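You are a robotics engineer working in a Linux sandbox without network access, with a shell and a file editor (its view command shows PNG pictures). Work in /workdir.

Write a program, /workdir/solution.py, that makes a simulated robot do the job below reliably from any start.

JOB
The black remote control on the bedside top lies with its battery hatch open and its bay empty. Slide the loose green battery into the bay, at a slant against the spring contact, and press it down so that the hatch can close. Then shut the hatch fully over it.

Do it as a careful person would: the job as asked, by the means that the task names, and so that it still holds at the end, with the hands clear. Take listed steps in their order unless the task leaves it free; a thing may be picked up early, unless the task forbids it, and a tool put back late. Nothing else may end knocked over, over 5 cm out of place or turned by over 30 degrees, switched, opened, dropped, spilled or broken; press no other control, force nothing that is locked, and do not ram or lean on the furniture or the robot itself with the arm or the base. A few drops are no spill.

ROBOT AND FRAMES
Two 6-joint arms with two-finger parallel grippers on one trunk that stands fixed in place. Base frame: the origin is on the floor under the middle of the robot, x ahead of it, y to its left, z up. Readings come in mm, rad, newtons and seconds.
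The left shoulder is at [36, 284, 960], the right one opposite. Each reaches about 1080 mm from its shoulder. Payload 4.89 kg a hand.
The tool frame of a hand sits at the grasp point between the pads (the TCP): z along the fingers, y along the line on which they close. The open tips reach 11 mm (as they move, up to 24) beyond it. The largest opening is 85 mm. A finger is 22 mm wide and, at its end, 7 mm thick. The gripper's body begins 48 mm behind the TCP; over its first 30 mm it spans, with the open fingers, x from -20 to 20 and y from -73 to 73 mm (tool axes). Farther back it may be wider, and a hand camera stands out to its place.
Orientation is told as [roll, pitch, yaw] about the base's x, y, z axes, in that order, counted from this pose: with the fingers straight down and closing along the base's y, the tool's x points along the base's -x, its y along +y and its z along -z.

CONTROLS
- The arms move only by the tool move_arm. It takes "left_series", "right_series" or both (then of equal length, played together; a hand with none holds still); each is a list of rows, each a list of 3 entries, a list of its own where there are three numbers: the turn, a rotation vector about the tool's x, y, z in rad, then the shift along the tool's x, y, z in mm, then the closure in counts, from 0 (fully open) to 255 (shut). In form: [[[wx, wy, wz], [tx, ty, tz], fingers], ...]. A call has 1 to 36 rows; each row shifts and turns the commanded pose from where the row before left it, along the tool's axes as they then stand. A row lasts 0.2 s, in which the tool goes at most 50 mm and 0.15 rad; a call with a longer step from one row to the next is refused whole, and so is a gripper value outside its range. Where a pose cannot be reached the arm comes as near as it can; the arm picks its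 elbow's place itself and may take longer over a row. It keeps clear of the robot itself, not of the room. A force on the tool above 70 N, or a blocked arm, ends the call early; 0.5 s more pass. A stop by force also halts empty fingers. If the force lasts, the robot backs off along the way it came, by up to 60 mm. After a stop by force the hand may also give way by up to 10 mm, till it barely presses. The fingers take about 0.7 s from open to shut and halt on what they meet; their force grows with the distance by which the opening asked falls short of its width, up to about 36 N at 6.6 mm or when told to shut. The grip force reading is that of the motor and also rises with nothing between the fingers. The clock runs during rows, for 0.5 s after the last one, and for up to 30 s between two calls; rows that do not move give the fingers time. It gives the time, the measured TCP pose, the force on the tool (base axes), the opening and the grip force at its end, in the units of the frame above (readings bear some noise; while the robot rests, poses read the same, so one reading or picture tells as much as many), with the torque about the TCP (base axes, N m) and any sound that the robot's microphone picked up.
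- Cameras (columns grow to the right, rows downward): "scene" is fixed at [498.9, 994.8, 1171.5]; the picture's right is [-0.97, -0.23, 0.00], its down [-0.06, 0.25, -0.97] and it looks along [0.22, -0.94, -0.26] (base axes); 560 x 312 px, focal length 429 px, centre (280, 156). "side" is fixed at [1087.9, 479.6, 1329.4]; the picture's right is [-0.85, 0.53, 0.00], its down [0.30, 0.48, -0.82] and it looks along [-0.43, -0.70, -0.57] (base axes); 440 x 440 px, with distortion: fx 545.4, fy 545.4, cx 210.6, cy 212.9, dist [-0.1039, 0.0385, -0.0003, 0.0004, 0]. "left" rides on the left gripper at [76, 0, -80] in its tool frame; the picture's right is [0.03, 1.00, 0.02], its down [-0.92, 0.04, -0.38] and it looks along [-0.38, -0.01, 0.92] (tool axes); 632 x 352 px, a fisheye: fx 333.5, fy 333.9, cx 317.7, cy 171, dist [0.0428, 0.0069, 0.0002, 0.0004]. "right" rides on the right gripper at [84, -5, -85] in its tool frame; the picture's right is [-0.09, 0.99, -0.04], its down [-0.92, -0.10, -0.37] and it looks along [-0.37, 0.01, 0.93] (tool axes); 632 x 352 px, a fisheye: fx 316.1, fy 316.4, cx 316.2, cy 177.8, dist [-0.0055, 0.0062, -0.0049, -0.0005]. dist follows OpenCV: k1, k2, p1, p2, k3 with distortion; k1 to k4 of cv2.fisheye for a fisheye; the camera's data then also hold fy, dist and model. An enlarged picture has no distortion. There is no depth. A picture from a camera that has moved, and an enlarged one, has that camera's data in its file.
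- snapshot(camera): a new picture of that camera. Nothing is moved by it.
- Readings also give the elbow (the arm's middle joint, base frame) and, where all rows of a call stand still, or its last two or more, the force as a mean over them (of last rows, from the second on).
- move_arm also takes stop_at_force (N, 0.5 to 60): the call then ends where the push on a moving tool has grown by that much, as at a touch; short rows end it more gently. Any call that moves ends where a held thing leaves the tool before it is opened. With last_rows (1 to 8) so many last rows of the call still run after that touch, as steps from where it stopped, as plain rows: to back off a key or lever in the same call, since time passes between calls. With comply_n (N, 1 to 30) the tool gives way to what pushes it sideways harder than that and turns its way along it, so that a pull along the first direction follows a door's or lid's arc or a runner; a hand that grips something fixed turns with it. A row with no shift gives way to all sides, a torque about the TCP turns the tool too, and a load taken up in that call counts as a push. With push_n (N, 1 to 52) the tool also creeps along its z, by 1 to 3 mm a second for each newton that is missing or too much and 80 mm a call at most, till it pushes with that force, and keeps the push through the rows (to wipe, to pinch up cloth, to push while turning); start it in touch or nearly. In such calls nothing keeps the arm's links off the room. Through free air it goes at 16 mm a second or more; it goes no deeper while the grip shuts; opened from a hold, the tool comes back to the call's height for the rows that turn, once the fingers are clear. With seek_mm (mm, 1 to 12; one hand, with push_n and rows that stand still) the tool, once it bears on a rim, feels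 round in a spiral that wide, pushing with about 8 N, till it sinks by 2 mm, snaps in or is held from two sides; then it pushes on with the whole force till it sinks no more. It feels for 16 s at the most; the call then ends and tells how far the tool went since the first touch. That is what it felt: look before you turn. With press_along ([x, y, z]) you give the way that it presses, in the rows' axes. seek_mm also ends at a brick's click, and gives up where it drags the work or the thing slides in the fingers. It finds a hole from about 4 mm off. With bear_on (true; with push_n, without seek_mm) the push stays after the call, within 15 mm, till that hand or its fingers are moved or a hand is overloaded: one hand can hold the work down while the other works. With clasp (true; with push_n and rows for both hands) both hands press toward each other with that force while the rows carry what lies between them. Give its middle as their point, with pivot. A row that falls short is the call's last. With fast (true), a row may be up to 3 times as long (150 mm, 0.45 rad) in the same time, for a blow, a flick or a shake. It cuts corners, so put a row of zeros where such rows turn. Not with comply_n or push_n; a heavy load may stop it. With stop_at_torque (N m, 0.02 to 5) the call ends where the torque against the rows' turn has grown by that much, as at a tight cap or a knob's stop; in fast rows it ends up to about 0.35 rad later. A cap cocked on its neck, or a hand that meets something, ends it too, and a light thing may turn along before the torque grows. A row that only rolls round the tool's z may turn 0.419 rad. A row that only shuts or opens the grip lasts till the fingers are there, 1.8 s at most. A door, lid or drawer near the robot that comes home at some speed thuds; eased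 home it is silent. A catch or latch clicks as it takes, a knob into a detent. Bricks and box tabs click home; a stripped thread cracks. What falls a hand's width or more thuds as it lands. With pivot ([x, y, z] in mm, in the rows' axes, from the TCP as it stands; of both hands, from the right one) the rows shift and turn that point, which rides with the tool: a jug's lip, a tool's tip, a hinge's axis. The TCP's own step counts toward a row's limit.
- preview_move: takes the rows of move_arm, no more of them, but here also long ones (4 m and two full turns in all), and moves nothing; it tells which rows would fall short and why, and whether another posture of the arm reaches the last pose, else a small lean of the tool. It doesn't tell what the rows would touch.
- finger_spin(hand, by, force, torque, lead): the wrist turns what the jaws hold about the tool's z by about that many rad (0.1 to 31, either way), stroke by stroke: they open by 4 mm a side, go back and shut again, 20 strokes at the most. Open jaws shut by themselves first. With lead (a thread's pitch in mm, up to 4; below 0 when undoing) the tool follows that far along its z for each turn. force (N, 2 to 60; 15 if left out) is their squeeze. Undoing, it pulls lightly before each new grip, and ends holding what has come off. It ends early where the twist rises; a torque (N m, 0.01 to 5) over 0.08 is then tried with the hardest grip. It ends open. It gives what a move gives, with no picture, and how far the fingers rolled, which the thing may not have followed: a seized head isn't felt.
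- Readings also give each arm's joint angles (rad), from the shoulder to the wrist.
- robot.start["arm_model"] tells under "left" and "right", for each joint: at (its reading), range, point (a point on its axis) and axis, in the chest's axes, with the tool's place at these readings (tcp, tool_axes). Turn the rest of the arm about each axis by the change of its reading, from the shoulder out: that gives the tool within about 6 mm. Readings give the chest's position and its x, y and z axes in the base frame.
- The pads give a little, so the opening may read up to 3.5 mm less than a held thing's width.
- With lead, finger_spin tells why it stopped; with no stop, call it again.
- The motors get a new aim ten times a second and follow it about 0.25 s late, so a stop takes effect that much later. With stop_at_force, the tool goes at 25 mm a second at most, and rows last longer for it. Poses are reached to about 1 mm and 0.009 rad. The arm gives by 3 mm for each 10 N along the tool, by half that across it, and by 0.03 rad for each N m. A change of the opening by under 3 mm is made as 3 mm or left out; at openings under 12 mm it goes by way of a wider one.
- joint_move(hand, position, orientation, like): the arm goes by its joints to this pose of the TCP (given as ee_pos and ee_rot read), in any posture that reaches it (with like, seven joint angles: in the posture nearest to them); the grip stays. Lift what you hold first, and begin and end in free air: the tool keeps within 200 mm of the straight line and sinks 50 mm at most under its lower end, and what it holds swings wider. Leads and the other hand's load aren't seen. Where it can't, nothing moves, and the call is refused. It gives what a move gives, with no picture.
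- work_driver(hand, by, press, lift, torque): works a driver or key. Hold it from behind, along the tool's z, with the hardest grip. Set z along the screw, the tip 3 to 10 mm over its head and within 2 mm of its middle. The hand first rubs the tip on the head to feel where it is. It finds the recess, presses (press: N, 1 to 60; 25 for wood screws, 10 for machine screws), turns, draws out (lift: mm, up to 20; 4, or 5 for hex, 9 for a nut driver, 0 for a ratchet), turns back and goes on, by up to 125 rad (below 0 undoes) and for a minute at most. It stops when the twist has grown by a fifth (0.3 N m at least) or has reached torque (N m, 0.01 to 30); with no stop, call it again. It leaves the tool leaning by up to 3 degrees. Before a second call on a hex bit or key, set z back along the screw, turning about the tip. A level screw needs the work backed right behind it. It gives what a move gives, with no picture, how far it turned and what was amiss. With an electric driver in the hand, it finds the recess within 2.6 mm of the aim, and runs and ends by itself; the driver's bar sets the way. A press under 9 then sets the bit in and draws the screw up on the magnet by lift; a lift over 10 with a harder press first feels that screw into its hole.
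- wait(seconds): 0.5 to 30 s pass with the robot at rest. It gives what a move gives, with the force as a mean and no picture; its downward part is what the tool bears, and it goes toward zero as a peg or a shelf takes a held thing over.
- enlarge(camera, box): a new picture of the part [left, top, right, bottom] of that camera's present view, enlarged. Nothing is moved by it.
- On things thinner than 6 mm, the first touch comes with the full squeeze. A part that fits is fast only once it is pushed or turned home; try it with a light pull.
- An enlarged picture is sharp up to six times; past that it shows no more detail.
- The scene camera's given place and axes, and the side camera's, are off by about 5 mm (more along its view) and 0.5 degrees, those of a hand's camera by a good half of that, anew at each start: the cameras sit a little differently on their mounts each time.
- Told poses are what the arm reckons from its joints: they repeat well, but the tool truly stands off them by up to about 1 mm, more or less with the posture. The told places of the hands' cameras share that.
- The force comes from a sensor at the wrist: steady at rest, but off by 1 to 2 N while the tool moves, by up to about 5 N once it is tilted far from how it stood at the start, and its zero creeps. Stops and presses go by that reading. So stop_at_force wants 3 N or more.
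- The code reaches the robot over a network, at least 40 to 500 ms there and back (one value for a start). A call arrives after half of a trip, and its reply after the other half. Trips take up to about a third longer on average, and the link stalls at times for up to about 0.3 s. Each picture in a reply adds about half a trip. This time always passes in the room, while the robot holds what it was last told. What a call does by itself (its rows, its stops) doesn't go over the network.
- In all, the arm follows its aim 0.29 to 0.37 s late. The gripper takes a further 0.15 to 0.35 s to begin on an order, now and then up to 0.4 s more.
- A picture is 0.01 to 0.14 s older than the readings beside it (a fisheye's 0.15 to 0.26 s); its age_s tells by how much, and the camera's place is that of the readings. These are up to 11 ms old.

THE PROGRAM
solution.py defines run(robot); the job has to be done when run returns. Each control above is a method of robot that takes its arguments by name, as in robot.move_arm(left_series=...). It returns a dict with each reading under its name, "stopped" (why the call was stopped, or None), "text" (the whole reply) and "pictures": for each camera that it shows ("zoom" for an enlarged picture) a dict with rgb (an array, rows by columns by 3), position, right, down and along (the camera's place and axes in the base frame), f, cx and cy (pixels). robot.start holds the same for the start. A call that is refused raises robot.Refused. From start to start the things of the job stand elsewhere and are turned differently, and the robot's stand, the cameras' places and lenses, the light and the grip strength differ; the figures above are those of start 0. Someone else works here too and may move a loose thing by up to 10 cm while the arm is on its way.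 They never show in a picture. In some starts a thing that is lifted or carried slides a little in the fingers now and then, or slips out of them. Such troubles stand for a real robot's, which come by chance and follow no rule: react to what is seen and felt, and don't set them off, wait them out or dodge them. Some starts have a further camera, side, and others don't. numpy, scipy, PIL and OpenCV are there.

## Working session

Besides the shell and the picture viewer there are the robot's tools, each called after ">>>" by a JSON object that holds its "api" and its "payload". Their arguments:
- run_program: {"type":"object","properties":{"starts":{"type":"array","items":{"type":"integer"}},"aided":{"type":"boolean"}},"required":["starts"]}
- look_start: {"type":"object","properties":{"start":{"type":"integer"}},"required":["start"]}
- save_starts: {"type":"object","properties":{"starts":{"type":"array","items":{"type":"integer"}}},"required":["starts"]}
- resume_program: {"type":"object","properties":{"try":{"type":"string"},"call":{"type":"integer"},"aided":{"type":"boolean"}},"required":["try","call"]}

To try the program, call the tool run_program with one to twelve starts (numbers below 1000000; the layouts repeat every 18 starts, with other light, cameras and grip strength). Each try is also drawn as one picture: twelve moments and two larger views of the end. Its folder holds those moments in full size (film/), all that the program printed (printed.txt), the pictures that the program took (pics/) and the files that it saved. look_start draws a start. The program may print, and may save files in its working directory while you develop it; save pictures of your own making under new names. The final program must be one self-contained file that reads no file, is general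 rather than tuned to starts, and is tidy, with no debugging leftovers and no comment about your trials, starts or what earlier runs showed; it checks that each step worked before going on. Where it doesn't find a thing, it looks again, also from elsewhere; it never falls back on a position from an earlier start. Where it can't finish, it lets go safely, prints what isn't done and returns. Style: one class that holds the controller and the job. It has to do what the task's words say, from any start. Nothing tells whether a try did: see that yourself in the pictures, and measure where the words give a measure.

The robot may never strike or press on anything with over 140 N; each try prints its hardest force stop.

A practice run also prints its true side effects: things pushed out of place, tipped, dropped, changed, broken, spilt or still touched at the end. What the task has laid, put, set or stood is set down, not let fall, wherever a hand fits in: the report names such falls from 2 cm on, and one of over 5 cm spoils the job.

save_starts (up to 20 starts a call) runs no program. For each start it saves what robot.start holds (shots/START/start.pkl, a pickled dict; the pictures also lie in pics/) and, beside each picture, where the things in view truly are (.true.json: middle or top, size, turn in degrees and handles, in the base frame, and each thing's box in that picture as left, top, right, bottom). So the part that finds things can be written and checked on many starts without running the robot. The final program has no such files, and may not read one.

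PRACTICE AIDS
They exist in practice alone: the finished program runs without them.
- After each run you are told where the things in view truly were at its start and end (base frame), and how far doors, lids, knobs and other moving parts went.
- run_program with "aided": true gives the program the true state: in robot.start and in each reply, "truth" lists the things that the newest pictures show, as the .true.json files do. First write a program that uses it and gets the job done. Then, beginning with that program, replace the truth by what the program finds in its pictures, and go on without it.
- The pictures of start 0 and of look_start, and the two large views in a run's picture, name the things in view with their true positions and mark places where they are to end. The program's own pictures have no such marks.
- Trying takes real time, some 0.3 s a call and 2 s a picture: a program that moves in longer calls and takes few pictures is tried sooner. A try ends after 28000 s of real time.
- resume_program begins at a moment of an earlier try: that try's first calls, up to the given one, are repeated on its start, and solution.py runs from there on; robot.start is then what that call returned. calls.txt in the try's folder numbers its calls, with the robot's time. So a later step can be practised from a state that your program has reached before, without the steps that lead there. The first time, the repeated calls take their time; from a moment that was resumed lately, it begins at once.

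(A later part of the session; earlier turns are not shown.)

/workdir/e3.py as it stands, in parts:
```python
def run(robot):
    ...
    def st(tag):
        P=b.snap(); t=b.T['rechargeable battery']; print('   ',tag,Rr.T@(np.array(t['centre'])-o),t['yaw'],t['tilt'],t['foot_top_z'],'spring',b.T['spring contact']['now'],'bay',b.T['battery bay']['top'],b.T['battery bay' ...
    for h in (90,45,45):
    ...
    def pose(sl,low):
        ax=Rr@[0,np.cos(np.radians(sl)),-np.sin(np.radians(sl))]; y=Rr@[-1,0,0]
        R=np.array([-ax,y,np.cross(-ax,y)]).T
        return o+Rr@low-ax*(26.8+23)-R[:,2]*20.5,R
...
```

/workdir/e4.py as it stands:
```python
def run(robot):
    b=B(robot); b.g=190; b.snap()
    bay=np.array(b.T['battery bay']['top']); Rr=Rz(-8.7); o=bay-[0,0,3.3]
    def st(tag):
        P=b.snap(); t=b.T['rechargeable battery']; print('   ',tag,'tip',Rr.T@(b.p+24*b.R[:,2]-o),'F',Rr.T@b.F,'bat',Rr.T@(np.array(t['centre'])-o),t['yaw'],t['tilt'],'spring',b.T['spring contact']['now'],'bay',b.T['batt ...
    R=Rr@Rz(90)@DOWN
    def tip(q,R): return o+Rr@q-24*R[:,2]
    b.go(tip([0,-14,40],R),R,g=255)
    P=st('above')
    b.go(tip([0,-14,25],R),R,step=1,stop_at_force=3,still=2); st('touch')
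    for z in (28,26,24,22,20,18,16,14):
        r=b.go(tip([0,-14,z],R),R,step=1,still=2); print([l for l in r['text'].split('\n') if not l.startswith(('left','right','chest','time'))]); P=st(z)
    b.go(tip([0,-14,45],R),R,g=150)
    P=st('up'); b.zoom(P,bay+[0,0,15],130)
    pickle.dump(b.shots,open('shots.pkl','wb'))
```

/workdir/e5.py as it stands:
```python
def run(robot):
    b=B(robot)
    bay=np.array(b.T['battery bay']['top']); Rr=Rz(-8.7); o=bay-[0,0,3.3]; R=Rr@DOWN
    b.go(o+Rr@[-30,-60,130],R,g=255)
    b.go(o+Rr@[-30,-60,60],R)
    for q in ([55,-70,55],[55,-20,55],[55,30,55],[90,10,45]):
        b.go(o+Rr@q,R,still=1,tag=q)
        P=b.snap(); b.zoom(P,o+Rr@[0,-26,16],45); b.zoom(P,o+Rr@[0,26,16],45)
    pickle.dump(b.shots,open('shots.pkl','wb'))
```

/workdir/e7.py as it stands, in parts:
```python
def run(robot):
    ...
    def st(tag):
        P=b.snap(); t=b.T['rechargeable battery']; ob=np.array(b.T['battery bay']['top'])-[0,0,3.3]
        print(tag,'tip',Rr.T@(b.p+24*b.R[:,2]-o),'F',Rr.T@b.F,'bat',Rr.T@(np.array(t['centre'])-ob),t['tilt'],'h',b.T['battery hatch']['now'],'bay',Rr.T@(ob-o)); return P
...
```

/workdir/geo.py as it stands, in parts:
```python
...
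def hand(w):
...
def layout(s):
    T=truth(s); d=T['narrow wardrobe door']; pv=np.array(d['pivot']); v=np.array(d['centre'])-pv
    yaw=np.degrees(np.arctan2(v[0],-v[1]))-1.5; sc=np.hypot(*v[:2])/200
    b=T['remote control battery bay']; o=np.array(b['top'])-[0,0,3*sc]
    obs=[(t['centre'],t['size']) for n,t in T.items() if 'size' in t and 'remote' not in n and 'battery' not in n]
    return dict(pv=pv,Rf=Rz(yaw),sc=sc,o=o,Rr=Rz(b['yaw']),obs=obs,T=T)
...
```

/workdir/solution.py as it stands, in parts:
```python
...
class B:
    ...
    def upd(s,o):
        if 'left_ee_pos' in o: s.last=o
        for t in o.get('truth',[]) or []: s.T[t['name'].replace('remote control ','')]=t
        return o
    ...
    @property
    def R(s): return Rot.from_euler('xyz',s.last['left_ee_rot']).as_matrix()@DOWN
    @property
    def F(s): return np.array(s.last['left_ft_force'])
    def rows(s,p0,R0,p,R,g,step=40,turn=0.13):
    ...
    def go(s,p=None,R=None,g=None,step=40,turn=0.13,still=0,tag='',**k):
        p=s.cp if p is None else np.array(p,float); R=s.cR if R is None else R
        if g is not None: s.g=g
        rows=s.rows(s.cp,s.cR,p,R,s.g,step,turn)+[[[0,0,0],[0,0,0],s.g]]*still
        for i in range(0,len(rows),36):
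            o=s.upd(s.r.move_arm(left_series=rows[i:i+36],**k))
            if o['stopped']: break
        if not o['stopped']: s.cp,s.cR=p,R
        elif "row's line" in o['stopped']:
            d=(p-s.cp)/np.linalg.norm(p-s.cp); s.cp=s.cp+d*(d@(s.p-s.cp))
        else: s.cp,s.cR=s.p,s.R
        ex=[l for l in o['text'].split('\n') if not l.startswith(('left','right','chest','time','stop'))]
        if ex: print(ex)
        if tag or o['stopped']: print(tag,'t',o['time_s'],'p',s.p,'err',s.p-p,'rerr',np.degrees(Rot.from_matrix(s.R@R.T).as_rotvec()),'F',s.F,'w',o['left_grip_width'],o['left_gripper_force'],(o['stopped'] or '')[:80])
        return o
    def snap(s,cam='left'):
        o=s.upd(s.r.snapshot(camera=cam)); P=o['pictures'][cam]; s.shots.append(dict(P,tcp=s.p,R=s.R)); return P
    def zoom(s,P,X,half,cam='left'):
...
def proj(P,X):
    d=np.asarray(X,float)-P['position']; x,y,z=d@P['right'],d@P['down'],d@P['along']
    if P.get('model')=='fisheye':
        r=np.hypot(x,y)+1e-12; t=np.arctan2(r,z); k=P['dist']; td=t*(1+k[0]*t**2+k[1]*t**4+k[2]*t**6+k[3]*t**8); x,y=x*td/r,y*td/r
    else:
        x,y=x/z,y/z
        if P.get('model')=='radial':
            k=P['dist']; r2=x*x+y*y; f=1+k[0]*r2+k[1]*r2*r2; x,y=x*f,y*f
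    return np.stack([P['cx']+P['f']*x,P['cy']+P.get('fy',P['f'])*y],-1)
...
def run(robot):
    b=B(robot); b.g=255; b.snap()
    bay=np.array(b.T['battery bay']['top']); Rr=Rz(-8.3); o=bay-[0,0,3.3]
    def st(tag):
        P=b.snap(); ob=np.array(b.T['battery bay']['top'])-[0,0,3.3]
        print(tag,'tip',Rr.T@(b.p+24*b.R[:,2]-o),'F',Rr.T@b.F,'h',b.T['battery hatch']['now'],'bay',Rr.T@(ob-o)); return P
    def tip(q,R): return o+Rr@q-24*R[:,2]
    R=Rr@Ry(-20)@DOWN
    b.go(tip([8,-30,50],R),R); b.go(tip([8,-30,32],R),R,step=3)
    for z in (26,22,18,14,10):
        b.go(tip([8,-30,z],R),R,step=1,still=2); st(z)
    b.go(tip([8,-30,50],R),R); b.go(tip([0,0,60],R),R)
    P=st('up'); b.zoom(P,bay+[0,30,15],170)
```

```bash
mkdir -p /workdir/src; cd /workdir; cat > src/10_head.py <<'E'
"""Put the loose battery into the remote control and shut its hatch, with the left hand.

Lengths are in mm and angles in rad. A pose of the hand is the point between its
fingertips with the tool's axes. The remote's frame stands on the top under the middle
of the bay, with y toward the display. The battery's frame has y toward its flat end.
Sizes of things are nominal; a common scale is measured along with their places.
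"""
import itertools

import cv2
import numpy as np
from scipy import ndimage
from scipy.optimize import least_squares
from scipy.spatial.transform import Rotation

DEG = np.pi / 180
X, Y, Z = np.eye(3)
DOWN = np.diag([-1.0, 1.0, -1.0])

# The arm and its hand.
UPPER_ARM, FOREARM, WRIST_SIDE, WRIST_LINK, HAND_LENGTH = 425, 392, 134, 100, 266
LINK_RADIUS, SPIN_LIMIT = 52, 3.05
TIP, PAD_HALF, PAD_THICK, WIDE_OPEN = 24, 11, 6.5, 85
GIVE = 0.5  # mm by which the fingertips yield for each newton

# The battery and the remote.
CELL_LENGTH, CELL_RADIUS = 50.5, 7.0
HALF_WIDTH, BAY_END, DISPLAY_END, RIM = 23.0, -35.0, 123.6, 20.7
BAY_HALF, BAY_FLOOR, SPRING_FACE = 9.4, 3.0, 25.3
HINGE, HATCH_LENGTH, HATCH_HALF = np.array([0, 28.4, 21.8]), 70.0, 21.0
POWER_KEY = np.array([0, 76.0, 25.0])

# The niche, from the front right corner of the top.
TOP_DEPTH, TOP_WIDTH, SHELF_FRONT, SHELF_WIDTH = 400, 340, 160, 268
SHELF_UNDER, SHELF_OVER = 1.54, 1.59  # in heights of the top

# Distances that the hand likes to keep.
WORK_MARGINS = dict(reach=6, spin=3 * DEG, wall=14, shelf=12, things=16, hatch=4, body=1.5)
TRAVEL_MARGINS = dict(WORK_MARGINS, things=20, hatch=9, body=7, top=10)


class Setback(Exception):
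    """A step did not work out."""


def turn(axis, angle):
    """Matrices that turn about an axis by one angle or by many."""
    vector = np.asarray(angle, float)[..., None] * axis
    matrix = Rotation.from_rotvec(vector.reshape(-1, 3)).as_matrix()
    return matrix.reshape(vector.shape + (3,))


def unit(v):
    return v / np.linalg.norm(v, axis=-1, keepdims=True)


def dot(a, b):
    return np.sum(a * b, axis=-1)


def apply(axes, v):
    return (axes @ np.asarray(v, float)[..., None])[..., 0]


def vectors(x, y, z):
    return np.stack(np.broadcast_arrays(x, y, z), -1).astype(float)


def combinations(*choices):
    """One array for each list of choices, together covering all their combinations."""
    return [grid.ravel() for grid in np.meshgrid(*choices, indexing="ij")]


def box_distance(points, low, high):
    out = np.maximum(np.asarray(low) - points, points - np.asarray(high))
    return np.linalg.norm(np.maximum(out, 0), axis=-1) + np.minimum(out.max(-1), 0)


def leaning(lean, toward, yaw):
    """Axes of a downward hand, turned by yaw, whose wrist then leans toward an azimuth."""
    return turn(vectors(-np.sin(toward), np.cos(toward), 0), lean) @ turn(Z, yaw) @ DOWN


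def hand_spheres(opening):
    """Rows of x, y, z and radius that cover the hand, counted from its fingertips."""
    half = opening / 2
    finger = [(x, half + y, -2, 2) for x in (-9, 0, 9) for y in (2, 4.5)]
    finger += [(x, half + 6.5, z, 7) for x in (-4, 4) for z in (-13, -24, -34)]
    finger += [(0, half + 20, -48, 14), (0, half + 4, -56, 19), (0, half / 2 + 38, -69, 15),
               (0, 50, -89, 15), (0, 25, -79, 20), (0, 25, -104, 22)]
    body = [(0, 0, -149, 44), (0, 0, -174, 42), (-38, 0, -122, 23), (-38, 0, -136, 23),
            (86, 0, -123, 25), (55, 0, -142, 12)]
    return np.vstack([finger, np.multiply(finger, [1, -1, 1, 1]), body])


E
cat > src/30_class.py <<'E'
class BatteryJob:
    """The controller of the left arm and the steps of the job."""

    def __init__(self, robot):
        self.robot = robot
        self.reading = robot.start
        self.arm_base = np.add(robot.start["chest position"],
                               robot.start["arm_model"]["left"]["point"][0])
        self.aim_tip, self.aim_axes = self.home = self.tip, self.axes
        self.opening = WIDE_OPEN
        self.clicked = False
        self.random = np.random.default_rng(0)
        self.mount = np.zeros(6)  # shift and turn of the hand camera against its told place
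        self.pad_views = []
        self.remote = None  # x, y, height of the top, yaw, scale, angle of the hatch
        self.niche = None  # corner and axes of the top
        self.things = None  # distance to the other things, on a grid in the niche
        self.cell = None  # middle and direction of the battery where it lies
        self.held = None  # the same in the hand's axes, while it is held
        self.drawn = 0.0
        self.seated = False

    # ---- Readings and plain moves ----

    @property
    def axes(self):
        return Rotation.from_euler("xyz", self.reading["left_ee_rot"]).as_matrix() @ DOWN

    @property
    def tip(self):
        return self.reading["left_ee_pos"] + TIP * self.axes[:, 2]

    @property
    def force(self):
        return np.array(self.reading["left_ft_force"])

    @property
    def scale(self):
        return self.remote[4]

    @property
    def remote_axes(self):
        return turn(Z, self.remote[3])

    def on_remote(self, points):
        """Base coordinates of nominal points of the remote."""
        return self.remote[:3] + self.scale * apply(self.remote_axes, points)

    def in_remote(self, points):
        return (points - self.remote[:3]) @ self.remote_axes / self.scale

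    def follow(self, tips, axes, step=18.0, touch=None, rest=2):
        """Go straight from pose to pose. With a touch force, tell whether it was met."""
        counts = int(round(np.clip(255 - 3 * self.opening, 0, 255)))
        start, now = self.aim_tip, self.aim_axes
        tcp = start - TIP * now[:, 2]
        rows = []
        for tip, goal in zip(tips, axes):
            spin = Rotation.from_matrix(now.T @ goal).as_rotvec()
            shift = tip - TIP * goal[:, 2] - tcp
            count = int(max(np.linalg.norm(shift) / step, np.linalg.norm(spin) / 0.145)) + 1
            for _ in range(count):
                rows.append([(spin / count).tolist(), (shift @ now / count).tolist(), counts])
                now = now @ turn(spin, 1 / count)
            tcp = tcp + shift
        rows += [[[0, 0, 0], [0, 0, 0], counts]] * rest
        options = {"stop_at_force": touch} if touch else {}
        for first in range(0, len(rows), 36):
            self.reading = self.robot.move_arm(left_series=rows[first:first + 36], **options)
            self.clicked |= "click" in self.reading["text"]
            stopped = self.reading["stopped"]
            if stopped and touch and "as was asked" in stopped:
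                way = unit(tips[-1] - start)
                self.aim_tip = start + way * dot(way, self.tip - start)
                return True
            if stopped:
                self.aim_tip, self.aim_axes = self.tip, self.axes
                raise Setback(stopped)
        self.aim_tip, self.aim_axes = np.array(tips[-1]), np.array(axes[-1])
        return False

    def move(self, tip, **options):
        return self.follow([tip], [self.aim_axes], **options)

    def shift(self, by, **options):
        return self.move(self.aim_tip + by, **options)

    def set_fingers(self, opening):
        if opening != self.opening:
            self.opening = opening
            self.move(self.aim_tip, rest=0)

    def resting_force(self):
        self.reading = self.robot.wait(seconds=0.5)
        return self.force

    # ---- Reach and clearance ----

    def wrist(self, tips, pointing):
        """The wrist's middle from the arm's base, the arm's heading and left, the link's axis."""
        middle = tips - HAND_LENGTH * pointing - self.arm_base
        angle = (np.arctan2(middle[..., 1], middle[..., 0])
                 + np.arcsin(np.minimum(WRIST_SIDE / np.linalg.norm(middle[..., :2], axis=-1), 1)))
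        heading = vectors(np.cos(angle), np.sin(angle), 0)
        left = np.cross(Z, heading)
        return middle, heading, left, unit(np.cross(pointing, left))

    def spin(self, tips, axes):
        """Angle of the last joint at these poses."""
        link = self.wrist(tips, axes[..., 2])[3]
        return np.arctan2(dot(axes[..., 0], np.cross(axes[..., 2], link)),
                          -dot(axes[..., 0], link))

    def links(self, tips, axes):
        """Points along the wrist and forearm at these poses, and the reach left over."""
        pointing = axes[..., 2]
        middle, heading, left, link = self.wrist(tips, pointing)
        bend = middle - WRIST_LINK * link
        end = bend + WRIST_SIDE * left
        span = np.linalg.norm(end, axis=-1)
        spread = (UPPER_ARM ** 2 + span ** 2 - FOREARM ** 2) / (2 * UPPER_ARM * span)
        rise = (np.arcsin(end[..., 2] / span) + np.arccos(np.clip(spread, -1, 1)))[..., None]
        elbow = UPPER_ARM * (np.cos(rise) * heading + np.sin(rise) * Z)
        points = [middle + d * pointing for d in (-15, 20, 60)]
        points += [middle - d * link for d in (50, 110)] + [bend + d * left for d in (45, 90, 140)]
        points += [end + part * (elbow - end) for part in (0.12, 0.25, 0.4, 0.6)]
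        return self.arm_base + np.stack(points, -2), UPPER_ARM + FOREARM - span

    def clearances(self, tips, axes, opening, hatch=None):
        """Least distances of the hand, what it holds and the arm to all that is around."""
        spheres = hand_spheres(opening)
        if self.held is not None and hatch is None:
            along = self.held[0] + np.outer([-20, 0, 20], self.held[1]) * self.scale
            spheres = np.vstack([spheres, np.c_[along, np.full(3, CELL_RADIUS + 1)]])
        links, reach = self.links(tips, axes)
        points = np.concatenate(
            [tips[..., None, :] + spheres[:, :3] @ np.swapaxes(axes, -1, -2), links], -2)
        radii = np.r_[spheres[:, 3], np.full(links.shape[-2], LINK_RADIUS)]
        top, scale = self.remote[2], self.scale
        local = self.in_remote(points)
        angle = self.remote[5] if hatch is None else hatch
        other_hand = np.array(self.reading["right_ee_pos"])
        distances = {
            "top": points[..., 2] - top,
            "body": scale * box_distance(local, [-HALF_WIDTH, BAY_END, 0],
                                         [HALF_WIDTH, DISPLAY_END, RIM]),
            "hatch": scale * np.minimum(
                box_distance((local - HINGE) @ turn(X, -angle),
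                             [-HATCH_HALF, -HATCH_LENGTH, -1], [HATCH_HALF, 0, 1]),
                box_distance(local, [-18, 42, 0], [18, 85, RIM + 8])),
            "wall": box_distance(points, other_hand - [300, 200, 30], other_hand + [60, 80, 400]),
        }
        if self.niche is not None:
            inside = (points - self.niche[0]) @ self.niche[1]
            distances["wall"] = np.minimum.reduce([
                distances["wall"], TOP_DEPTH * scale - inside[..., 0],
                box_distance(inside, [-45, -900, -900], [900, 0, 2000])])
            distances["shelf"] = box_distance(
                inside, [SHELF_FRONT * scale, 0, (SHELF_UNDER - 1) * top],
                [900, SHELF_WIDTH * scale, (SHELF_OVER - 1) * top])
            distances["things"] = self.distance_to_things(inside)
        found = {name: (d - radii).min(-1) for name, d in distances.items()}
        return dict(found, reach=reach, spin=SPIN_LIMIT - np.abs(self.spin(tips, axes)))

    def slack(self, tips, axes, opening, margins, hatch=None):
        """The share of its margins that each pose keeps: 1 is enough, 0 a collision."""
        axes = np.broadcast_to(axes, tips.shape + (3,))
        found = self.clearances(tips, axes, opening, hatch)
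        return np.min([found[name] / margins[name] for name in margins if name in found], 0)

    @staticmethod
    def best(slack, cost, purpose):
        """Index of the cheapest choice, where lack of room costs dearly."""
        index = np.argmin(cost + 300 * np.maximum(1 - slack, 0) + 1e4 * (slack < 0.15))
        if slack[index] < 0.15:
            raise Setback(f"there is no room to {purpose}")
        return index

    def path_poses(self, places):
        """Poses from rows of: fingertips, level part of the pointing direction, last joint."""
        tips, level, spin = places[..., :3], places[..., 3:5], places[..., 5:]
        upright = np.sqrt(np.maximum(1 - dot(level, level), 0.05))
        pointing = unit(vectors(level[..., 0], level[..., 1], -upright))
        link = self.wrist(tips, pointing)[3]
        across = np.sin(spin) * np.cross(pointing, link) - np.cos(spin) * link
        return tips, np.stack([across, np.cross(pointing, across), pointing], -1)

    def travel(self, tip, axes):
        """Go to a pose through free air, by way of two points found by random search."""
        ends = np.array([np.r_[p, a[:2, 2], self.spin(p, a)]
                         for p, a in ((self.aim_tip, self.aim_axes), (tip, axes))])
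        weights = np.array([1, 1, 1, 170, 170, 50])
        opening = self.reading["left_grip_width"]
        enough = min(self.slack(*self.path_poses(ends), opening, TRAVEL_MARGINS).min(), 1) - 0.05
        parts = np.linspace(0, 1, 20)[:, None]
        routes = np.linspace(ends[0], ends[1], 4)[None]
        for attempt in range(12):
            places = routes[:, :-1, None] + parts * np.diff(routes, axis=1)[:, :, None]
            slack = self.slack(*self.path_poses(places), opening, TRAVEL_MARGINS)
            least = slack.min((1, 2))
            cost = (np.linalg.norm(np.diff(routes, axis=1) * weights, axis=-1).sum(1)
                    + 3000 * np.maximum(enough - least, 0)
                    + 1500 * np.maximum(1 - slack, 0).mean((1, 2)))
            if self.held is not None:
                cost += 4 * routes[..., 2].max(1)
            route, kept = routes[np.argmin(cost)], least[np.argmin(cost)]
            if kept >= enough and attempt not in (1, 2, 3):
                break
            routes = np.repeat(route[None], 60, 0)
            spread = self.random.uniform(4, 25 if kept >= enough else 80, (59, 1, 1))
            routes[1:, 1:3] += spread * self.random.normal(size=(59, 2, 6)) / weights
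            routes[30:, 1:3] = ends + spread[29:] * (
                self.random.normal(size=(30, 1, 6)) + [-0.7, 0.3, 0.7, 0.3, 0, 0]) / weights
        if kept < min(enough - 0.1, 0.3):
            raise Setback("there is no free way for the hand")
        places = []
        for a, b in zip(route, route[1:]):
            count = max(np.linalg.norm((b - a)[:3]) / 15, np.linalg.norm((b - a)[3:]) / 0.11)
            places.extend(np.linspace(a, b, int(count) + 2)[1:])
        self.follow(*self.path_poses(np.array(places)))
        if np.linalg.norm(self.tip - tip) > 4 or np.abs(self.axes - axes).max() > 0.05:
            self.aim_tip, self.aim_axes = self.tip, self.axes
            raise Setback("the hand fell short of its aim")

    def look_from(self, target, direction, distance, yaw):
        """Bring the camera to look at a target from about this direction, at about this yaw."""
        lean, toward, yaws, away, angle = combinations(
            np.arange(0, 51, 10) * DEG, np.arange(45, 271, 22.5) * DEG,
            yaw + np.arange(-60, 61, 20) * DEG, distance * np.array([1, 1.2, 1.5]),
            np.array([12, 24]) * DEG)
        axes = leaning(lean, toward, yaws)
        sight = apply(axes, vectors(-np.sin(angle), 0, np.cos(angle)))
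        tips = target - away[:, None] * sight - apply(axes, [80, 0, -82 - TIP])
        cost = (np.arccos(np.clip(-sight @ unit(direction), -1, 1)) + 0.3 * np.abs(yaws - yaw)
                + 0.1 * lean) / DEG + 40 * away / distance
        if self.niche is not None:
            line = target - (away[:, None] * np.linspace(0.1, 1, 12))[..., None] * sight[:, None]
            free = self.distance_to_things((line - self.niche[0]) @ self.niche[1]).min(1)
            cost += 2 * np.maximum(30 - free, 0)
        slack = self.slack(tips, axes, self.reading["left_grip_width"], TRAVEL_MARGINS) / 1.5
        index = self.best(slack, cost, "look at the work")
        self.travel(tips[index], axes[index])

E
cat > src/50_steps.py <<'E'
    # ---- Choosing how to hold and insert the battery ----

    def hold(self, pitch, inset):
        """Middle and direction of the battery in a hand that grips it by its plus end."""
        axes = turn(X, -pitch) @ turn(Z, 90 * DEG) @ DOWN
        tip = vectors(0, inset - self.scale * CELL_LENGTH / 2,
                      1.5 - self.scale * CELL_RADIUS + PAD_HALF * np.abs(np.sin(pitch)))
        return -tip @ axes, Y @ axes

    def plan_insertion(self, held):
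        """The best pose at which the held battery's flat end meets the spring at a slant."""
        slant, roll = combinations(np.arange(22, 43, 2) * DEG, np.arange(-10, 46, 2.5) * DEG)
        cell_axes = self.remote_axes @ turn(X, -slant) @ turn(Y, -roll)
        across = unit(dot(Y, held[1]) * held[1] - Y)
        axes = cell_axes @ np.array([across, held[1], np.cross(across, held[1])])
        flat_end = self.on_remote(vectors(0, SPRING_FACE - CELL_RADIUS * np.sin(slant),
                                          BAY_FLOOR + CELL_RADIUS * np.cos(slant)))
        tips = flat_end - apply(axes, held[0] + held[1] * self.scale * CELL_LENGTH / 2)
        way = apply(self.remote_axes, [[0, 0, 0], [0, -6, 0], [0, -6, 26]])
        slack = self.slack(tips[:, None] + way, axes[:, None], 21, WORK_MARGINS,
                           self.remote[5]).min(1)
        cost = (np.abs(slant - 26 * DEG) + 0.7 * np.abs(roll)) / DEG
        index = np.argmin(cost + 300 * np.maximum(1 - slack, 0) + 8 * np.maximum(2 - slack, 0))
        return tips[index], axes[index], slack[index], cost[index]

    def room_to_insert(self):
        return max(self.plan_insertion(self.hold(pitch * DEG, 4))[2] for pitch in (-10, -5, 0, 5))

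    def plan_grasp(self):
        """The best pose and opening for taking the battery, with its insertion in mind."""
        middle, direction = self.cell
        across = unit(np.cross(direction, Z))
        lying = np.array([across, direction, np.cross(across, direction)]).T
        roll, skew = combinations(np.arange(-16, 17, 4) * DEG, np.array([-8, 0, 8]) * DEG)
        choices = []
        for pitch, inset in itertools.product(np.arange(-25, 16, 5) * DEG, (4, 8)):
            held = self.hold(pitch, inset)
            later_slack, later_cost = self.plan_insertion(held)[2:]
            axes = lying @ turn(Z, skew) @ turn(Y, roll) @ turn(X, -pitch) @ turn(Z, 90 * DEG) @ DOWN
            tips = middle - apply(axes, held[0])
            for opening in (30, 22):
                slack = self.slack(tips[:, None] + np.outer([0, 15, 30], Z), axes[:, None],
                                   opening, WORK_MARGINS).min(1)
                cost = (later_cost - inset - opening / 2 + (
                    0.8 * abs(pitch) + opening / 12 * np.abs(roll) + 3 * np.abs(skew)) / DEG)
                choices += zip(np.minimum(slack, later_slack), cost, tips, axes,
                               itertools.repeat(opening))
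        slack, cost = np.array([choice[:2] for choice in choices]).T
        return choices[self.best(slack, cost, "take the battery")][2:]

    # ---- Work with the shut fingertips ----

    @staticmethod
    def foremost(axes, direction):
        """Offset from the fingertips' middle to their part that leads in a direction."""
        along = apply(np.swapaxes(axes, -1, -2), direction)
        return apply(axes, np.clip(along / 0.15, -1, 1) * [PAD_HALF, PAD_THICK, 0])

    def pushing_axes(self):
        """Candidate orientations for pushing, and what each one costs."""
        lean, toward, yaw = combinations(
            np.arange(10, 61, 5) * DEG, self.remote[3] + np.arange(75, 196, 10) * DEG,
            self.remote[3] + np.arange(-90, 136, 22.5) * DEG)
        axes = leaning(lean, toward, yaw)
        change = Rotation.from_matrix(axes @ self.aim_axes.T).magnitude()
        return axes, (lean + 0.1 * change) / DEG

    def press_to(self, force, zero):
        """Go deeper or shallower until the fingertips press down with about this force."""
        for _ in range(5):
            missing = force - (self.force - zero)[2]
            if abs(missing) < 0.2 * force:
                return
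            self.shift(-Z * np.clip(GIVE * missing, -5, 5), step=1.5)

    def make_room(self):
        """Where the bay is hard to reach, draw the remote a little way along its length."""
        if self.drawn or self.room_to_insert() >= 1:
            return
        start = self.remote.copy()
        gains = {}
        for way in (0, 18, 28, 38):
            self.remote[:3] = start[:3] + way * self.remote_axes[:, 1]
            gains[way] = min(self.room_to_insert(), 1.3)
        self.remote = start.copy()
        way = max(gains, key=gains.get)
        if not way:
            return
        pull = way * self.remote_axes[:, 1]
        axes, cost = self.pushing_axes()
        tips = self.on_remote([0, DISPLAY_END - 12, RIM]) - self.foremost(axes, -Z)
        margins = {name: m for name, m in WORK_MARGINS.items() if name != "body"}
        slack = self.slack(tips[:, None] + [14 * Z, 0 * Z, pull, pull + 14 * Z], axes[:, None],
                           0, margins).min(1)
        index = self.best(slack, cost, "draw the remote nearer")
        self.set_fingers(0)
        self.travel(tips[index] + 14 * Z, axes[index])
        zero = self.force
        if self.shift(-20 * Z, step=1.5, touch=3):
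            self.drawn = way
            self.resting_force()
            self.press_to(5, zero)
            self.shift(pull, step=4)
        self.shift(20 * Z, step=5)
        self.measure_remote()

    # ---- The steps ----

    def check_grip(self):
        if abs(self.reading["left_grip_width"] - 2 * CELL_RADIUS * self.scale) > 4:
            self.held = None
            raise Setback("the battery is not in the fingers")

    def take_battery(self):
        """Grip the battery across its plus end and lift it."""
        for _ in range(4):
            tip, axes, opening = self.plan_grasp()
            self.set_fingers(opening)
            self.travel(tip + 28 * Z, axes)
            before = self.cell
            self.confirm_battery()
            moved = self.cell[0] - before[0] - 20 * (self.cell[1] - before[1])
            if np.linalg.norm(moved) < 4 and dot(self.cell[1], before[1]) > np.cos(3 * DEG):
                break
        else:
            raise Setback("the battery does not lie still")
        self.move(tip + moved + 18 * Z, rest=0)
        lowest = (opening / 2 + PAD_THICK) * abs(axes[2, 1]) + PAD_HALF * abs(axes[2, 0])
        touched = self.shift(-22 * Z, step=1.5, touch=3)
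        if touched and self.tip[2] - lowest > self.cell[0][2] - 2:
            self.shift(25 * Z)
            raise Setback("the fingers landed on something")
        self.shift(1.2 * Z)
        self.set_fingers(0)
        middle, direction = (self.cell[0] - self.tip) @ self.axes, self.cell[1] @ self.axes
        self.held = middle * [1, 0, 1], unit(direction * [1, 0, 1])
        self.shift(22 * Z, step=6)
        self.check_grip()

    def insert_battery(self):
        """Lower the flat end into the bay, slide it against the spring and let go."""
        along = self.remote_axes[:, 1]
        for _ in range(4):
            tip, axes, slack, _ = self.plan_insertion(self.held)
            if slack < 0.15:
                raise Setback("the battery sits badly in the fingers")
            self.travel(tip - 6 * along + 26 * Z, axes)
            self.check_grip()
            if self.measure_held() < 1.5:
                break
        touched = self.shift(-30 * Z, step=1.5, touch=3)
        if not touched or self.tip[2] > tip[2] + 4:
            self.shift(28 * Z, step=5)
            raise Setback("the battery did not reach the floor of the bay")
        self.shift(0.8 * Z)
        self.shift(7.5 * along, step=1, touch=4)
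        self.held = None
        self.set_fingers(2 * CELL_RADIUS * self.scale + 7)
        self.shift(22 * Z - 5 * along, step=5)

    def plan_press(self):
        """Axes, and the fingertips' offset from the battery's crest, for pressing in the bay."""
        axes, cost = self.pushing_axes()
        local = self.remote_axes.T @ axes
        face = vectors(*combinations(np.linspace(-1, 1, 15) * PAD_HALF,
                                     np.linspace(-1, 1, 9) * PAD_THICK, [0]))
        flanks = vectors(*combinations([-PAD_HALF, PAD_HALF], [-PAD_THICK, PAD_THICK],
                                       [-2, -4, -6, -9]))
        backs = vectors(*combinations([-8, 0, 8], [-13, -10, 10, 13], [-6, -10]))
        lead = self.foremost(local, -Z)
        points = np.vstack([face, flanks, backs]) @ np.swapaxes(local, 1, 2) - lead[:, None]
        sideways = np.arange(-8.0, 8.1)
        x, z = points[:, None, :, 0] + sideways[:, None], points[:, None, :, 2]
        radius = CELL_RADIUS * self.scale
        crest = np.where(np.abs(x) < radius, np.sqrt(np.abs(radius ** 2 - x ** 2)) - radius, -99)
        on_cell = (crest - z).max(-1)
        rim = self.scale * (RIM - BAY_FLOOR - 2 * CELL_RADIUS)
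        on_rim = np.where(np.abs(x) > BAY_HALF * self.scale, rim - z, -50).max(-1)
        spare = ndimage.minimum_filter1d(on_cell - on_rim, 5, axis=1, mode="constant", cval=-99)
        column = spare.argmax(1)
        offsets = apply(self.remote_axes, vectors(
            sideways[column], 0, on_cell[np.arange(len(axes)), column]) - lead)
        crests = self.on_remote([[0, -18, 42], [0, -18, 28], [0, -8, 28], [0, -12, 17]])
        margins = {name: m for name, m in WORK_MARGINS.items() if name != "body"}
        slack = self.slack(crests + offsets[:, None], axes[:, None], 0, margins).min(1)
        index = self.best(slack, cost + 15 * np.maximum(2 - spare.max(1), 0), "press the battery")
        return axes[index], offsets[index]

    def press_battery(self):
        """Press on the raised end and ease it toward the spring till it drops, then seat it."""
        axes, offset = self.plan_press()
        along = self.remote_axes[:, 1]
        home = BAY_FLOOR + 2 * CELL_RADIUS

        def raised():
            return self.in_remote(self.tip - offset)[2] - home

        self.set_fingers(0)
        self.travel(self.on_remote([0, -18, 42]) + offset, axes)
        zero = self.force
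        self.shift(-30 * self.scale * Z, step=1.5, touch=3)
        self.resting_force()
        for stroke in range(8):
            if raised() < 6:
                break
            self.press_to(11 + 1.5 * stroke, zero)
            if raised() >= 6:
                self.shift(1.8 * along, step=1)
        if raised() < 6:
            self.press_to(10, zero)
        left = raised()
        self.move(self.aim_tip + (self.on_remote([0, 0, 44]) + offset - self.aim_tip)[2] * Z, step=5)
        if left > 3:
            raise Setback("the battery did not go down into the bay")

    def swing_hatch(self):
        """Push the hatch from behind along its arc until it lies on its catch."""
        axes, cost = self.pushing_axes()
        angles = np.linspace(self.remote[5] + 16 * DEG, 9 * DEG, 10)
        hatch_axes = turn(X, -angles)
        points = self.on_remote(HINGE + apply(hatch_axes, [0, -52, 1]))
        inward = -apply(self.remote_axes, hatch_axes[..., 2])
        tips = points - self.foremost(axes[:, None], inward)
        ahead = np.r_[self.remote[5], angles[1:] - 12 * DEG]
        slack = self.slack(tips, axes[:, None], 0, WORK_MARGINS, ahead).min(1)
        index = self.best(slack, cost, "swing the hatch")
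        self.set_fingers(0)
        self.travel(tips[index, 0], axes[index])
        self.follow(tips[index], [axes[index]] * len(angles), step=5)
        self.shift(20 * Z, step=6)
        self.remote[5] = 6 * DEG

    def latch_hatch(self):
        """Press near the hatch's free end, harder and harder, until its catch clicks."""
        axes, cost = self.pushing_axes()
        tips = self.on_remote([0, BAY_END + 11, RIM + 2]) - self.foremost(axes, -Z)
        margins = {name: m for name, m in WORK_MARGINS.items() if name not in ("body", "hatch")}
        slack = self.slack(tips[:, None] + np.outer([22, 0], Z), axes[:, None], 0, margins).min(1)
        index = self.best(slack, cost, "press the hatch")
        self.travel(tips[index] + 22 * Z, axes[index])
        zero = self.force
        self.clicked = False
        if self.shift(-26 * Z, step=2, touch=4):
            for _ in range(16):
                if self.clicked or np.linalg.norm(self.force - zero) > 52:
                    break
                drift = (self.force - zero) * [1, 1, 0]
                self.shift(0.25 * drift - 3 * Z, step=1.5)
        self.shift((tips[index][2] + 22 - self.aim_tip[2]) * Z, step=5)

E
cat > src/dev_truth.py <<'E'

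import pickle, time
np.set_printoptions(precision=1,suppress=True,linewidth=170)
class Dev(BatteryJob):
    T={}; shots=[]
    def snap(s,tag,cam='left'):
        o=s.robot.snapshot(camera=cam); return s.rec(o,cam,tag)
    def rec(s,o,cam,tag):
        for t in o.get('truth',[]): s.T[t['name'].replace('remote control ','')]=t
        s.reading=o if 'left_ee_pos' in o else s.reading
        P=dict(o['pictures'][cam],tip=s.tip,axes=s.axes,tag=tag,truth=dict(s.T),opening=s.reading['left_grip_width']); s.shots.append(P); return P
    def zoom(s,P,pts,tag,pad=10):
        uv=proj(P,pts); lo=np.maximum(uv.min(0)-pad,0); hi=np.minimum(uv.max(0)+pad,P['rgb'].shape[1::-1])
        try: return s.rec(s.robot.enlarge(camera='left',box=[int(v) for v in (*lo,*hi)]),'zoom',tag)
        except s.robot.Refused as e: print('refused',e)
    def sync(s):
        b=s.T['battery bay']; h=s.T['battery hatch']; d=s.T['narrow wardrobe door']; pv=np.array(d['pivot']); v=d['centre']-pv; sc=np.hypot(*v[:2])/200
        yaw=(b['yaw']*DEG+np.arctan2(-h['axis'][1],-h['axis'][0]))/2
        s.remote=np.r_[b['top'][:2],b['top'][2]-3*sc,yaw,sc,h['now']*DEG]
        A=turn(Z,np.arctan2(v[0],-v[1])-1.5*DEG); c=pv+A@[39*sc,45*sc,0]; c[2]=s.remote[2]; s.niche=(c,A)
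        t=s.T['rechargeable battery']; s.cell=(np.array(t['centre']),turn(Z,t['yaw']*DEG)@Y)
    def distance_to_things(s,inside):
        P=s.niche[0]+inside@s.niche[1].T; d=np.full(P.shape[:-1],999.)
        for n,t in s.T.items():
            if 'foot_top_z' in t and n not in('remote control','rechargeable battery'):
                e=np.stack([np.linalg.norm(P[...,:2]-t['centre'][:2],axis=-1)-max(t['size'][:2])/2,P[...,2]-t['foot_top_z'][1]],-1)
                d=np.minimum(d,np.linalg.norm(np.maximum(e,0),axis=-1)+np.minimum(e.max(-1),0))
        return d
    def cellbox(s): return s.cell[0]+np.array(list(itertools.product((-32,32),(-32,32),(0,))))
    def rembox(s): return s.on_remote(np.array(list(itertools.product((-28,28),(-42,130),(0,22)))+[[-22,52,90],[22,52,90]],float))
    def measure_remote(s,tag='remote',sides=(-1,1)):
        for side in sides:
            s.look_from(s.on_remote([0,44,30]),s.remote_axes@[-.45,.2+.35*side,1],210,s.remote[3]-side*20*DEG)
            P=s.snap(tag); s.sync(); s.zoom(P,s.rembox(),tag+'_z')
    def confirm_battery(s):
        P=s.snap('hover'); s.sync(); s.zoom(P,s.cellbox(),'hover_z')
    def measure_held(s):
        P=s.snap('held'); s.sync(); s.zoom(P,s.cellbox(),'held_z'); print('held',s.held[0],(s.cell[0]-s.tip)@s.axes); return 0
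    def st(s,tag):
        s.snap(tag); s.sync(); t=s.T['rechargeable battery']
        print(tag,'t',s.reading['time_s'],'cell',s.in_remote(s.cell[0]),t['tilt'],'remote',s.remote[:3],'%.0f'%(s.remote[3]/DEG),'hatch %.1f'%(s.remote[5]/DEG),'z',s.axes[:,2]@s.remote_axes*100,'x',s.axes[:,0]@s.remote_axes*100)
    def press_to(s,f,zero):
        super().press_to(f,zero); print('   press',s.in_remote(s.tip+s.foremost(s.axes,-Z)),(s.force-zero)@s.remote_axes)
    def job(s):
        for c in s.robot.start['pictures']: P=s.rec(s.robot.start,c,'start_'+c)
        P=s.robot.start['pictures']['left']
        for sy in (-1,1): s.zoom(P,s.tip+np.array([[11,sy*42,-12],[11,sy*52,-52],[11,sy*42,-52],[11,sy*52,-12]])@s.axes.T,'pad',20)
        s.sync()
        t0=s.aim_tip; A=leaning(22*DEG,160*DEG,-20*DEG)
        s.opening=0
        s.follow([t0-30*X+13*Z],[A]); s.snap('search')
        s.follow([t0-70*X+80*Y+30*Z],[A]); s.snap('search')
        s.sync(); C=s.on_remote([0,44,0]); nich=s.niche; s.niche=None
        for az,h,lean in ((100,240,32),(115,290,26),(130,240,32),(145,290,26),(160,240,32),(175,290,26)):
            A=leaning(lean*DEG,az*DEG,az*DEG-np.pi); s.travel(C+[-40,30,h]+250*vectors(np.cos(az*DEG),np.sin(az*DEG),0),A); s.snap('survey')
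        s.travel(C+[-170,60,260],leaning(5*DEG,np.pi,0)); s.snap('survey'); s.snap('scene','scene')
        s.sync(); s.measure_remote()
        print('room %.2f'%s.room_to_insert(),[n for n,t in s.T.items() if 'foot_top_z' in t][2:])
        s.make_room()
        if s.drawn: s.st('drawn'); print('room %.2f'%s.room_to_insert())
        s.set_fingers(30)
        for sg in (1,-1):
            d=s.cell[1]*sg; s.look_from(s.cell[0],d*.7+Z,170,np.arctan2(-d[1],-d[0])); P=s.snap('cell'); s.sync(); s.zoom(P,s.cellbox(),'cell_z')
        s.take_battery(); s.measure_held(); s.insert_battery(); s.st('inserted'); s.zoom(s.shots[-1],s.cellbox(),'inserted_z')
        s.measure_remote('rest',(-1,))
        s.press_battery(); s.st('pressed'); s.measure_remote('seated',(-1,))
        s.swing_hatch(); s.st('swung'); s.measure_remote('swung',(-1,)); s.latch_hatch(); s.st('latched'); print('click',s.clicked)
        s.measure_remote('shut',(-1,))
def proj(P,Xp):
    d=np.asarray(Xp,float)-P['position']; x,y,z=d@P['right'],d@P['down'],d@P['along']
    r=np.hypot(x,y)+1e-12; t=np.arctan2(r,z); k=P['dist']; td=t*(1+k[0]*t**2+k[1]*t**4+k[2]*t**6+k[3]*t**8); x,y=x*td/r,y*td/r
    return np.stack([P['cx']+P['f']*x,P['cy']+P.get('fy',P['f'])*y],-1)
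def run(robot):
    j=Dev(robot)
    try: j.job()
    except Setback as e:
        import traceback; print('SETBACK',e,[f.name for f in traceback.extract_tb(e.__traceback__)])
    finally: pickle.dump(j.shots,open('shots.pkl','wb'))
E
cat src/10_head.py src/30_class.py src/50_steps.py src/dev_truth.py > solution.py; python3 -c "import solution"; df -h /workdir | tail -1
```

```text
/dev/vda        252G  1.6G   80G   2% /
```

>>> {"api": "run_program", "payload": {"starts": [3,0], "aided": true}}

```text
start 3: the program ran to its end; ended at 185 s after 102 calls; force stops 0; side effects: none; picture: runs/011_start3/film.png
truly, at the start (base frame, mm): rechargeable battery middle [845.0, 122.0, 705.0], turned -106.0 degrees; remote control battery bay top [941.0, -6.0, 701.0], turned 7.0 degrees; remote control battery hatch middle [937.0, 32.0, 751.0], turned to 110.0 degrees (shut 0.0, open 110.0); narrow wardrobe door middle [723.0, -413.0, 1169.0], turned to 0.0 degrees (shut 0.0, open 88.0)
truly, at the end (base frame, mm): rechargeable battery middle [939.0, -3.0, 708.0], turned 8.0 degrees; remote control battery bay top [939.0, -3.0, 701.0], turned 8.0 degrees; remote control battery hatch middle [939.0, -10.0, 721.0], turned to 3.5 degrees (shut 0.0, open 110.0); remote control minus key middle [921.0, 43.0, 721.0], slid to -0.0 (shut 0.0, open 2.0); remote control power key middle [929.0, 69.0, 721.0], slid to -0.0 (shut 0.0, open 2.0); remote control plus key middle [942.0, 46.0, 721.0], slid to -0.0 (shut 0.0, open 2.0); remote control middle [933.0, 39.0, 708.0], turned 8.0 degrees; remote control spring contact middle [935.0, 22.0, 709.0], slid to 0.9 (shut 0.0, open 3.0); medicine box middle [1091.0, -109.0, 748.0], turned -142.0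 degrees; right bedside drawer middle [909.0, -34.0, 587.0], slid to 0.0 (shut 0.0, open 270.0); narrow wardrobe door middle [723.0, -413.0, 1169.0], turned to 0.0 degrees (shut 0.0, open 88.0)
truly, parts that move: remote control battery hatch turns from 0 (shut) to 110 (open) degrees: 110 at the start, 2.1 to 110 on the way, 3.5 at the end; narrow wardrobe door turns from 0 (shut) to 88 (open) degrees: 0 at the start, 0 to 0 on the way, 0 at the end; remote control power key slides from 0 (shut) to 2 (open) mm: -0 at the start, -0 to -0 on the way, -0 at the end; remote control minus key slides from 0 (shut) to 2 (open) mm: -0 at the start, -0 to -0 on the way, -0 at the end; remote control plus key slides from 0 (shut) to 2 (open) mm: -0 at the start, -0 to -0 on the way, -0 at the end; right bedside drawer slides from 0 (shut) to 270 (open) mm: 0 at the start, 0 to 0 on the way, 0 at the end; remote control spring contact slides from 0 (shut) to 3 (open) mm: -0 at the start, -0 to 1.4 on the way, 0.9 at the end; right bedside door turns from 0 (shut) to 88 (open) degrees: 0 at the start, 0 to 0 on the way, 0 at the end
room 2.10 ['medicine box']
held [-19.6   0.   -6.6] [-19.8  -0.5  -6.6]
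held [-19.6   0.   -6.6] [-18.3   0.5  -6.2]
inserted t 93.4 cell [ 0.8 -2.2 16.5] 16 remote [941.   -5.  698.1] 7 hatch 110.0 z [  0.3 -55.9 -82.9] x [ -0.2 -82.9  55.9]
   press [ -2.8 -18.4  27. ] [-1.9  1.8  9.6]
   press [ -3.2 -17.3  26.2] [-1.   0.2 10.7]
   press [ -3.2 -15.6  13.6] [ 0.4 -0.1  8.4]
pressed t 123.6 cell [ 0.   0.  10.3] 6 remote [943.   -4.  698.1] 8 hatch 110.0 z [ 49.9   3.2 -86.6] x [-80.3 -35.9 -47.6]
swung t 140.3 cell [ 0.   0.  10.3] 6 remote [943.   -5.  698.1] 8 hatch 10.1 z [ 19.7 -28.3 -93.9] x [-71.3 -69.8   6.1]
latched t 181.0 cell [ 0.   0.  10.3] 6 remote [939.   -3.  698.1] 8 hatch 3.5 z [ 19.7 -28.6 -93.8] x [-71.2 -69.9   6.3]
click False

start 0: the program ran to its end; ended at 212 s after 96 calls; force stops 0; side effects: none; picture: runs/011_start0/film.png
truly, at the start (base frame, mm): rechargeable battery middle [806.0, 65.0, 721.0], turned -146.0 degrees; remote control battery bay top [927.0, -158.0, 717.0], turned -22.0 degrees; remote control battery hatch middle [943.0, -119.0, 772.0], turned to 110.0 degrees (shut 0.0, open 110.0); lid middle [787.0, -94.0, 906.0], turned -26.0 degrees; narrow wardrobe door middle [657.0, -507.0, 1201.0], turned to 0.0 degrees (shut 0.0, open 88.0); water bottle middle [787.0, -94.0, 812.0], turned -26.0 degrees; remote control power key middle [957.0, -83.0, 738.0], slid to -0.0 (shut 0.0, open 2.0); remote control minus key middle [936.0, -104.0, 738.0], slid to -0.0 (shut 0.0, open 2.0)
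truly, at the end (base frame, mm): rechargeable battery middle [926.0, -199.0, 724.0], turned -20.0 degrees; remote control battery bay top [924.0, -199.0, 717.0], turned -20.0 degrees; remote control battery hatch middle [937.0, -161.0, 773.0], turned to 106.0 degrees (shut 0.0, open 110.0); lid middle [787.0, -94.0, 906.0], turned -26.0 degrees; water bottle middle [787.0, -94.0, 812.0], turned -26.0 degrees; remote control power key middle [951.0, -122.0, 738.0], slid to -0.0 (shut 0.0, open 2.0); remote control minus key middle [931.0, -145.0, 738.0], slid to -0.0 (shut 0.0, open 2.0); remote control plus key middle [953.0, -152.0, 738.0], slid to -0.0 (shut 0.0, open 2.0); remote control middle [940.0, -154.0, 725.0], turned -20.0 degrees; remote control spring contact middle [933.0, -172.0, 726.0], slid to 1.2 (shut 0.0, open 3.0); right bedside drawer middle [864.0, -87.0, 598.0], slid to 0.0 (shut 0.0, open 299.0); narrow wardrobe door middle [657.0, -507.0, 1201.0], turned to 0.0 degrees (shut 0.0, open 88.0)
truly, parts that move: remote control battery hatch turns from 0 (shut) to 110 (open) degrees: 110 at the start, 106 to 110 on the way, 106 at the end; narrow wardrobe door turns from 0 (shut) to 88 (open) degrees: 0 at the start, 0 to 0 on the way, 0 at the end; remote control power key slides from 0 (shut) to 2 (open) mm: -0 at the start, -0 to -0 on the way, -0 at the end; remote control minus key slides from 0 (shut) to 2 (open) mm: -0 at the start, -0 to -0 on the way, -0 at the end; remote control plus key slides from 0 (shut) to 2 (open) mm: -0 at the start, -0 to -0 on the way, -0 at the end; right bedside drawer slides from 0 (shut) to 299 (open) mm: 0 at the start, 0 to 0 on the way, 0 at the end; remote control spring contact slides from 0 (shut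) to 3 (open) mm: -0 at the start, -0 to 1.7 on the way, 1.2 at the end; right bedside door turns from 0 (shut) to 88 (open) degrees: 0 at the start, 0 to 0 on the way, 0 at the end
room 0.70 ['water bottle', 'remote control']
   press [  1.2 111.3  20.4] [-0.4 -0.1  4.3]
drawn t 71.5 cell [-183.5  116.8    6.8] 0 remote [ 941.  -123.   713.8] -22 hatch 110.0 z [ 44.7 -46.  -76.7] x [-79.3  19.2 -57.8]
room 1.38
held [-18.1  -0.   -4.3] [-18.7   0.   -4.3]
held [-18.1  -0.   -4.3] [-18.   -0.   -4.6]
inserted t 137.2 cell [ 2.4 -1.  16.2] 16 remote [ 942.  -122.   713.8] -22 hatch 110.0 z [ 53.8 -49.7 -68.1] x [  4.8 -78.9  61.3]
   press [  2.5 -17.9  26.1] [1.2 0.4 9.7]
   press [  2.7 -17.   25.7] [-0.7 -0.4 11.8]
   press [  2.4 -15.1  14.6] [1.1 0.2 9.9]
pressed t 179.0 cell [ 2.1 -0.2  9.6] 0 remote [ 943.  -120.   713.8] -22 hatch 110.0 z [ 50.5 -50.5 -70. ] x [-15.1 -85.   50.5]
swung t 202.1 cell [1.8 0.6 9.6] 0 remote [ 924.  -199.   713.8] -20 hatch 106.0 z [ 52.  -38.8 -76.1] x [-49.6  58.8 -63.9]
SETBACK there is no room to press the hatch ['run', 'job', 'latch_hatch', 'best']
```

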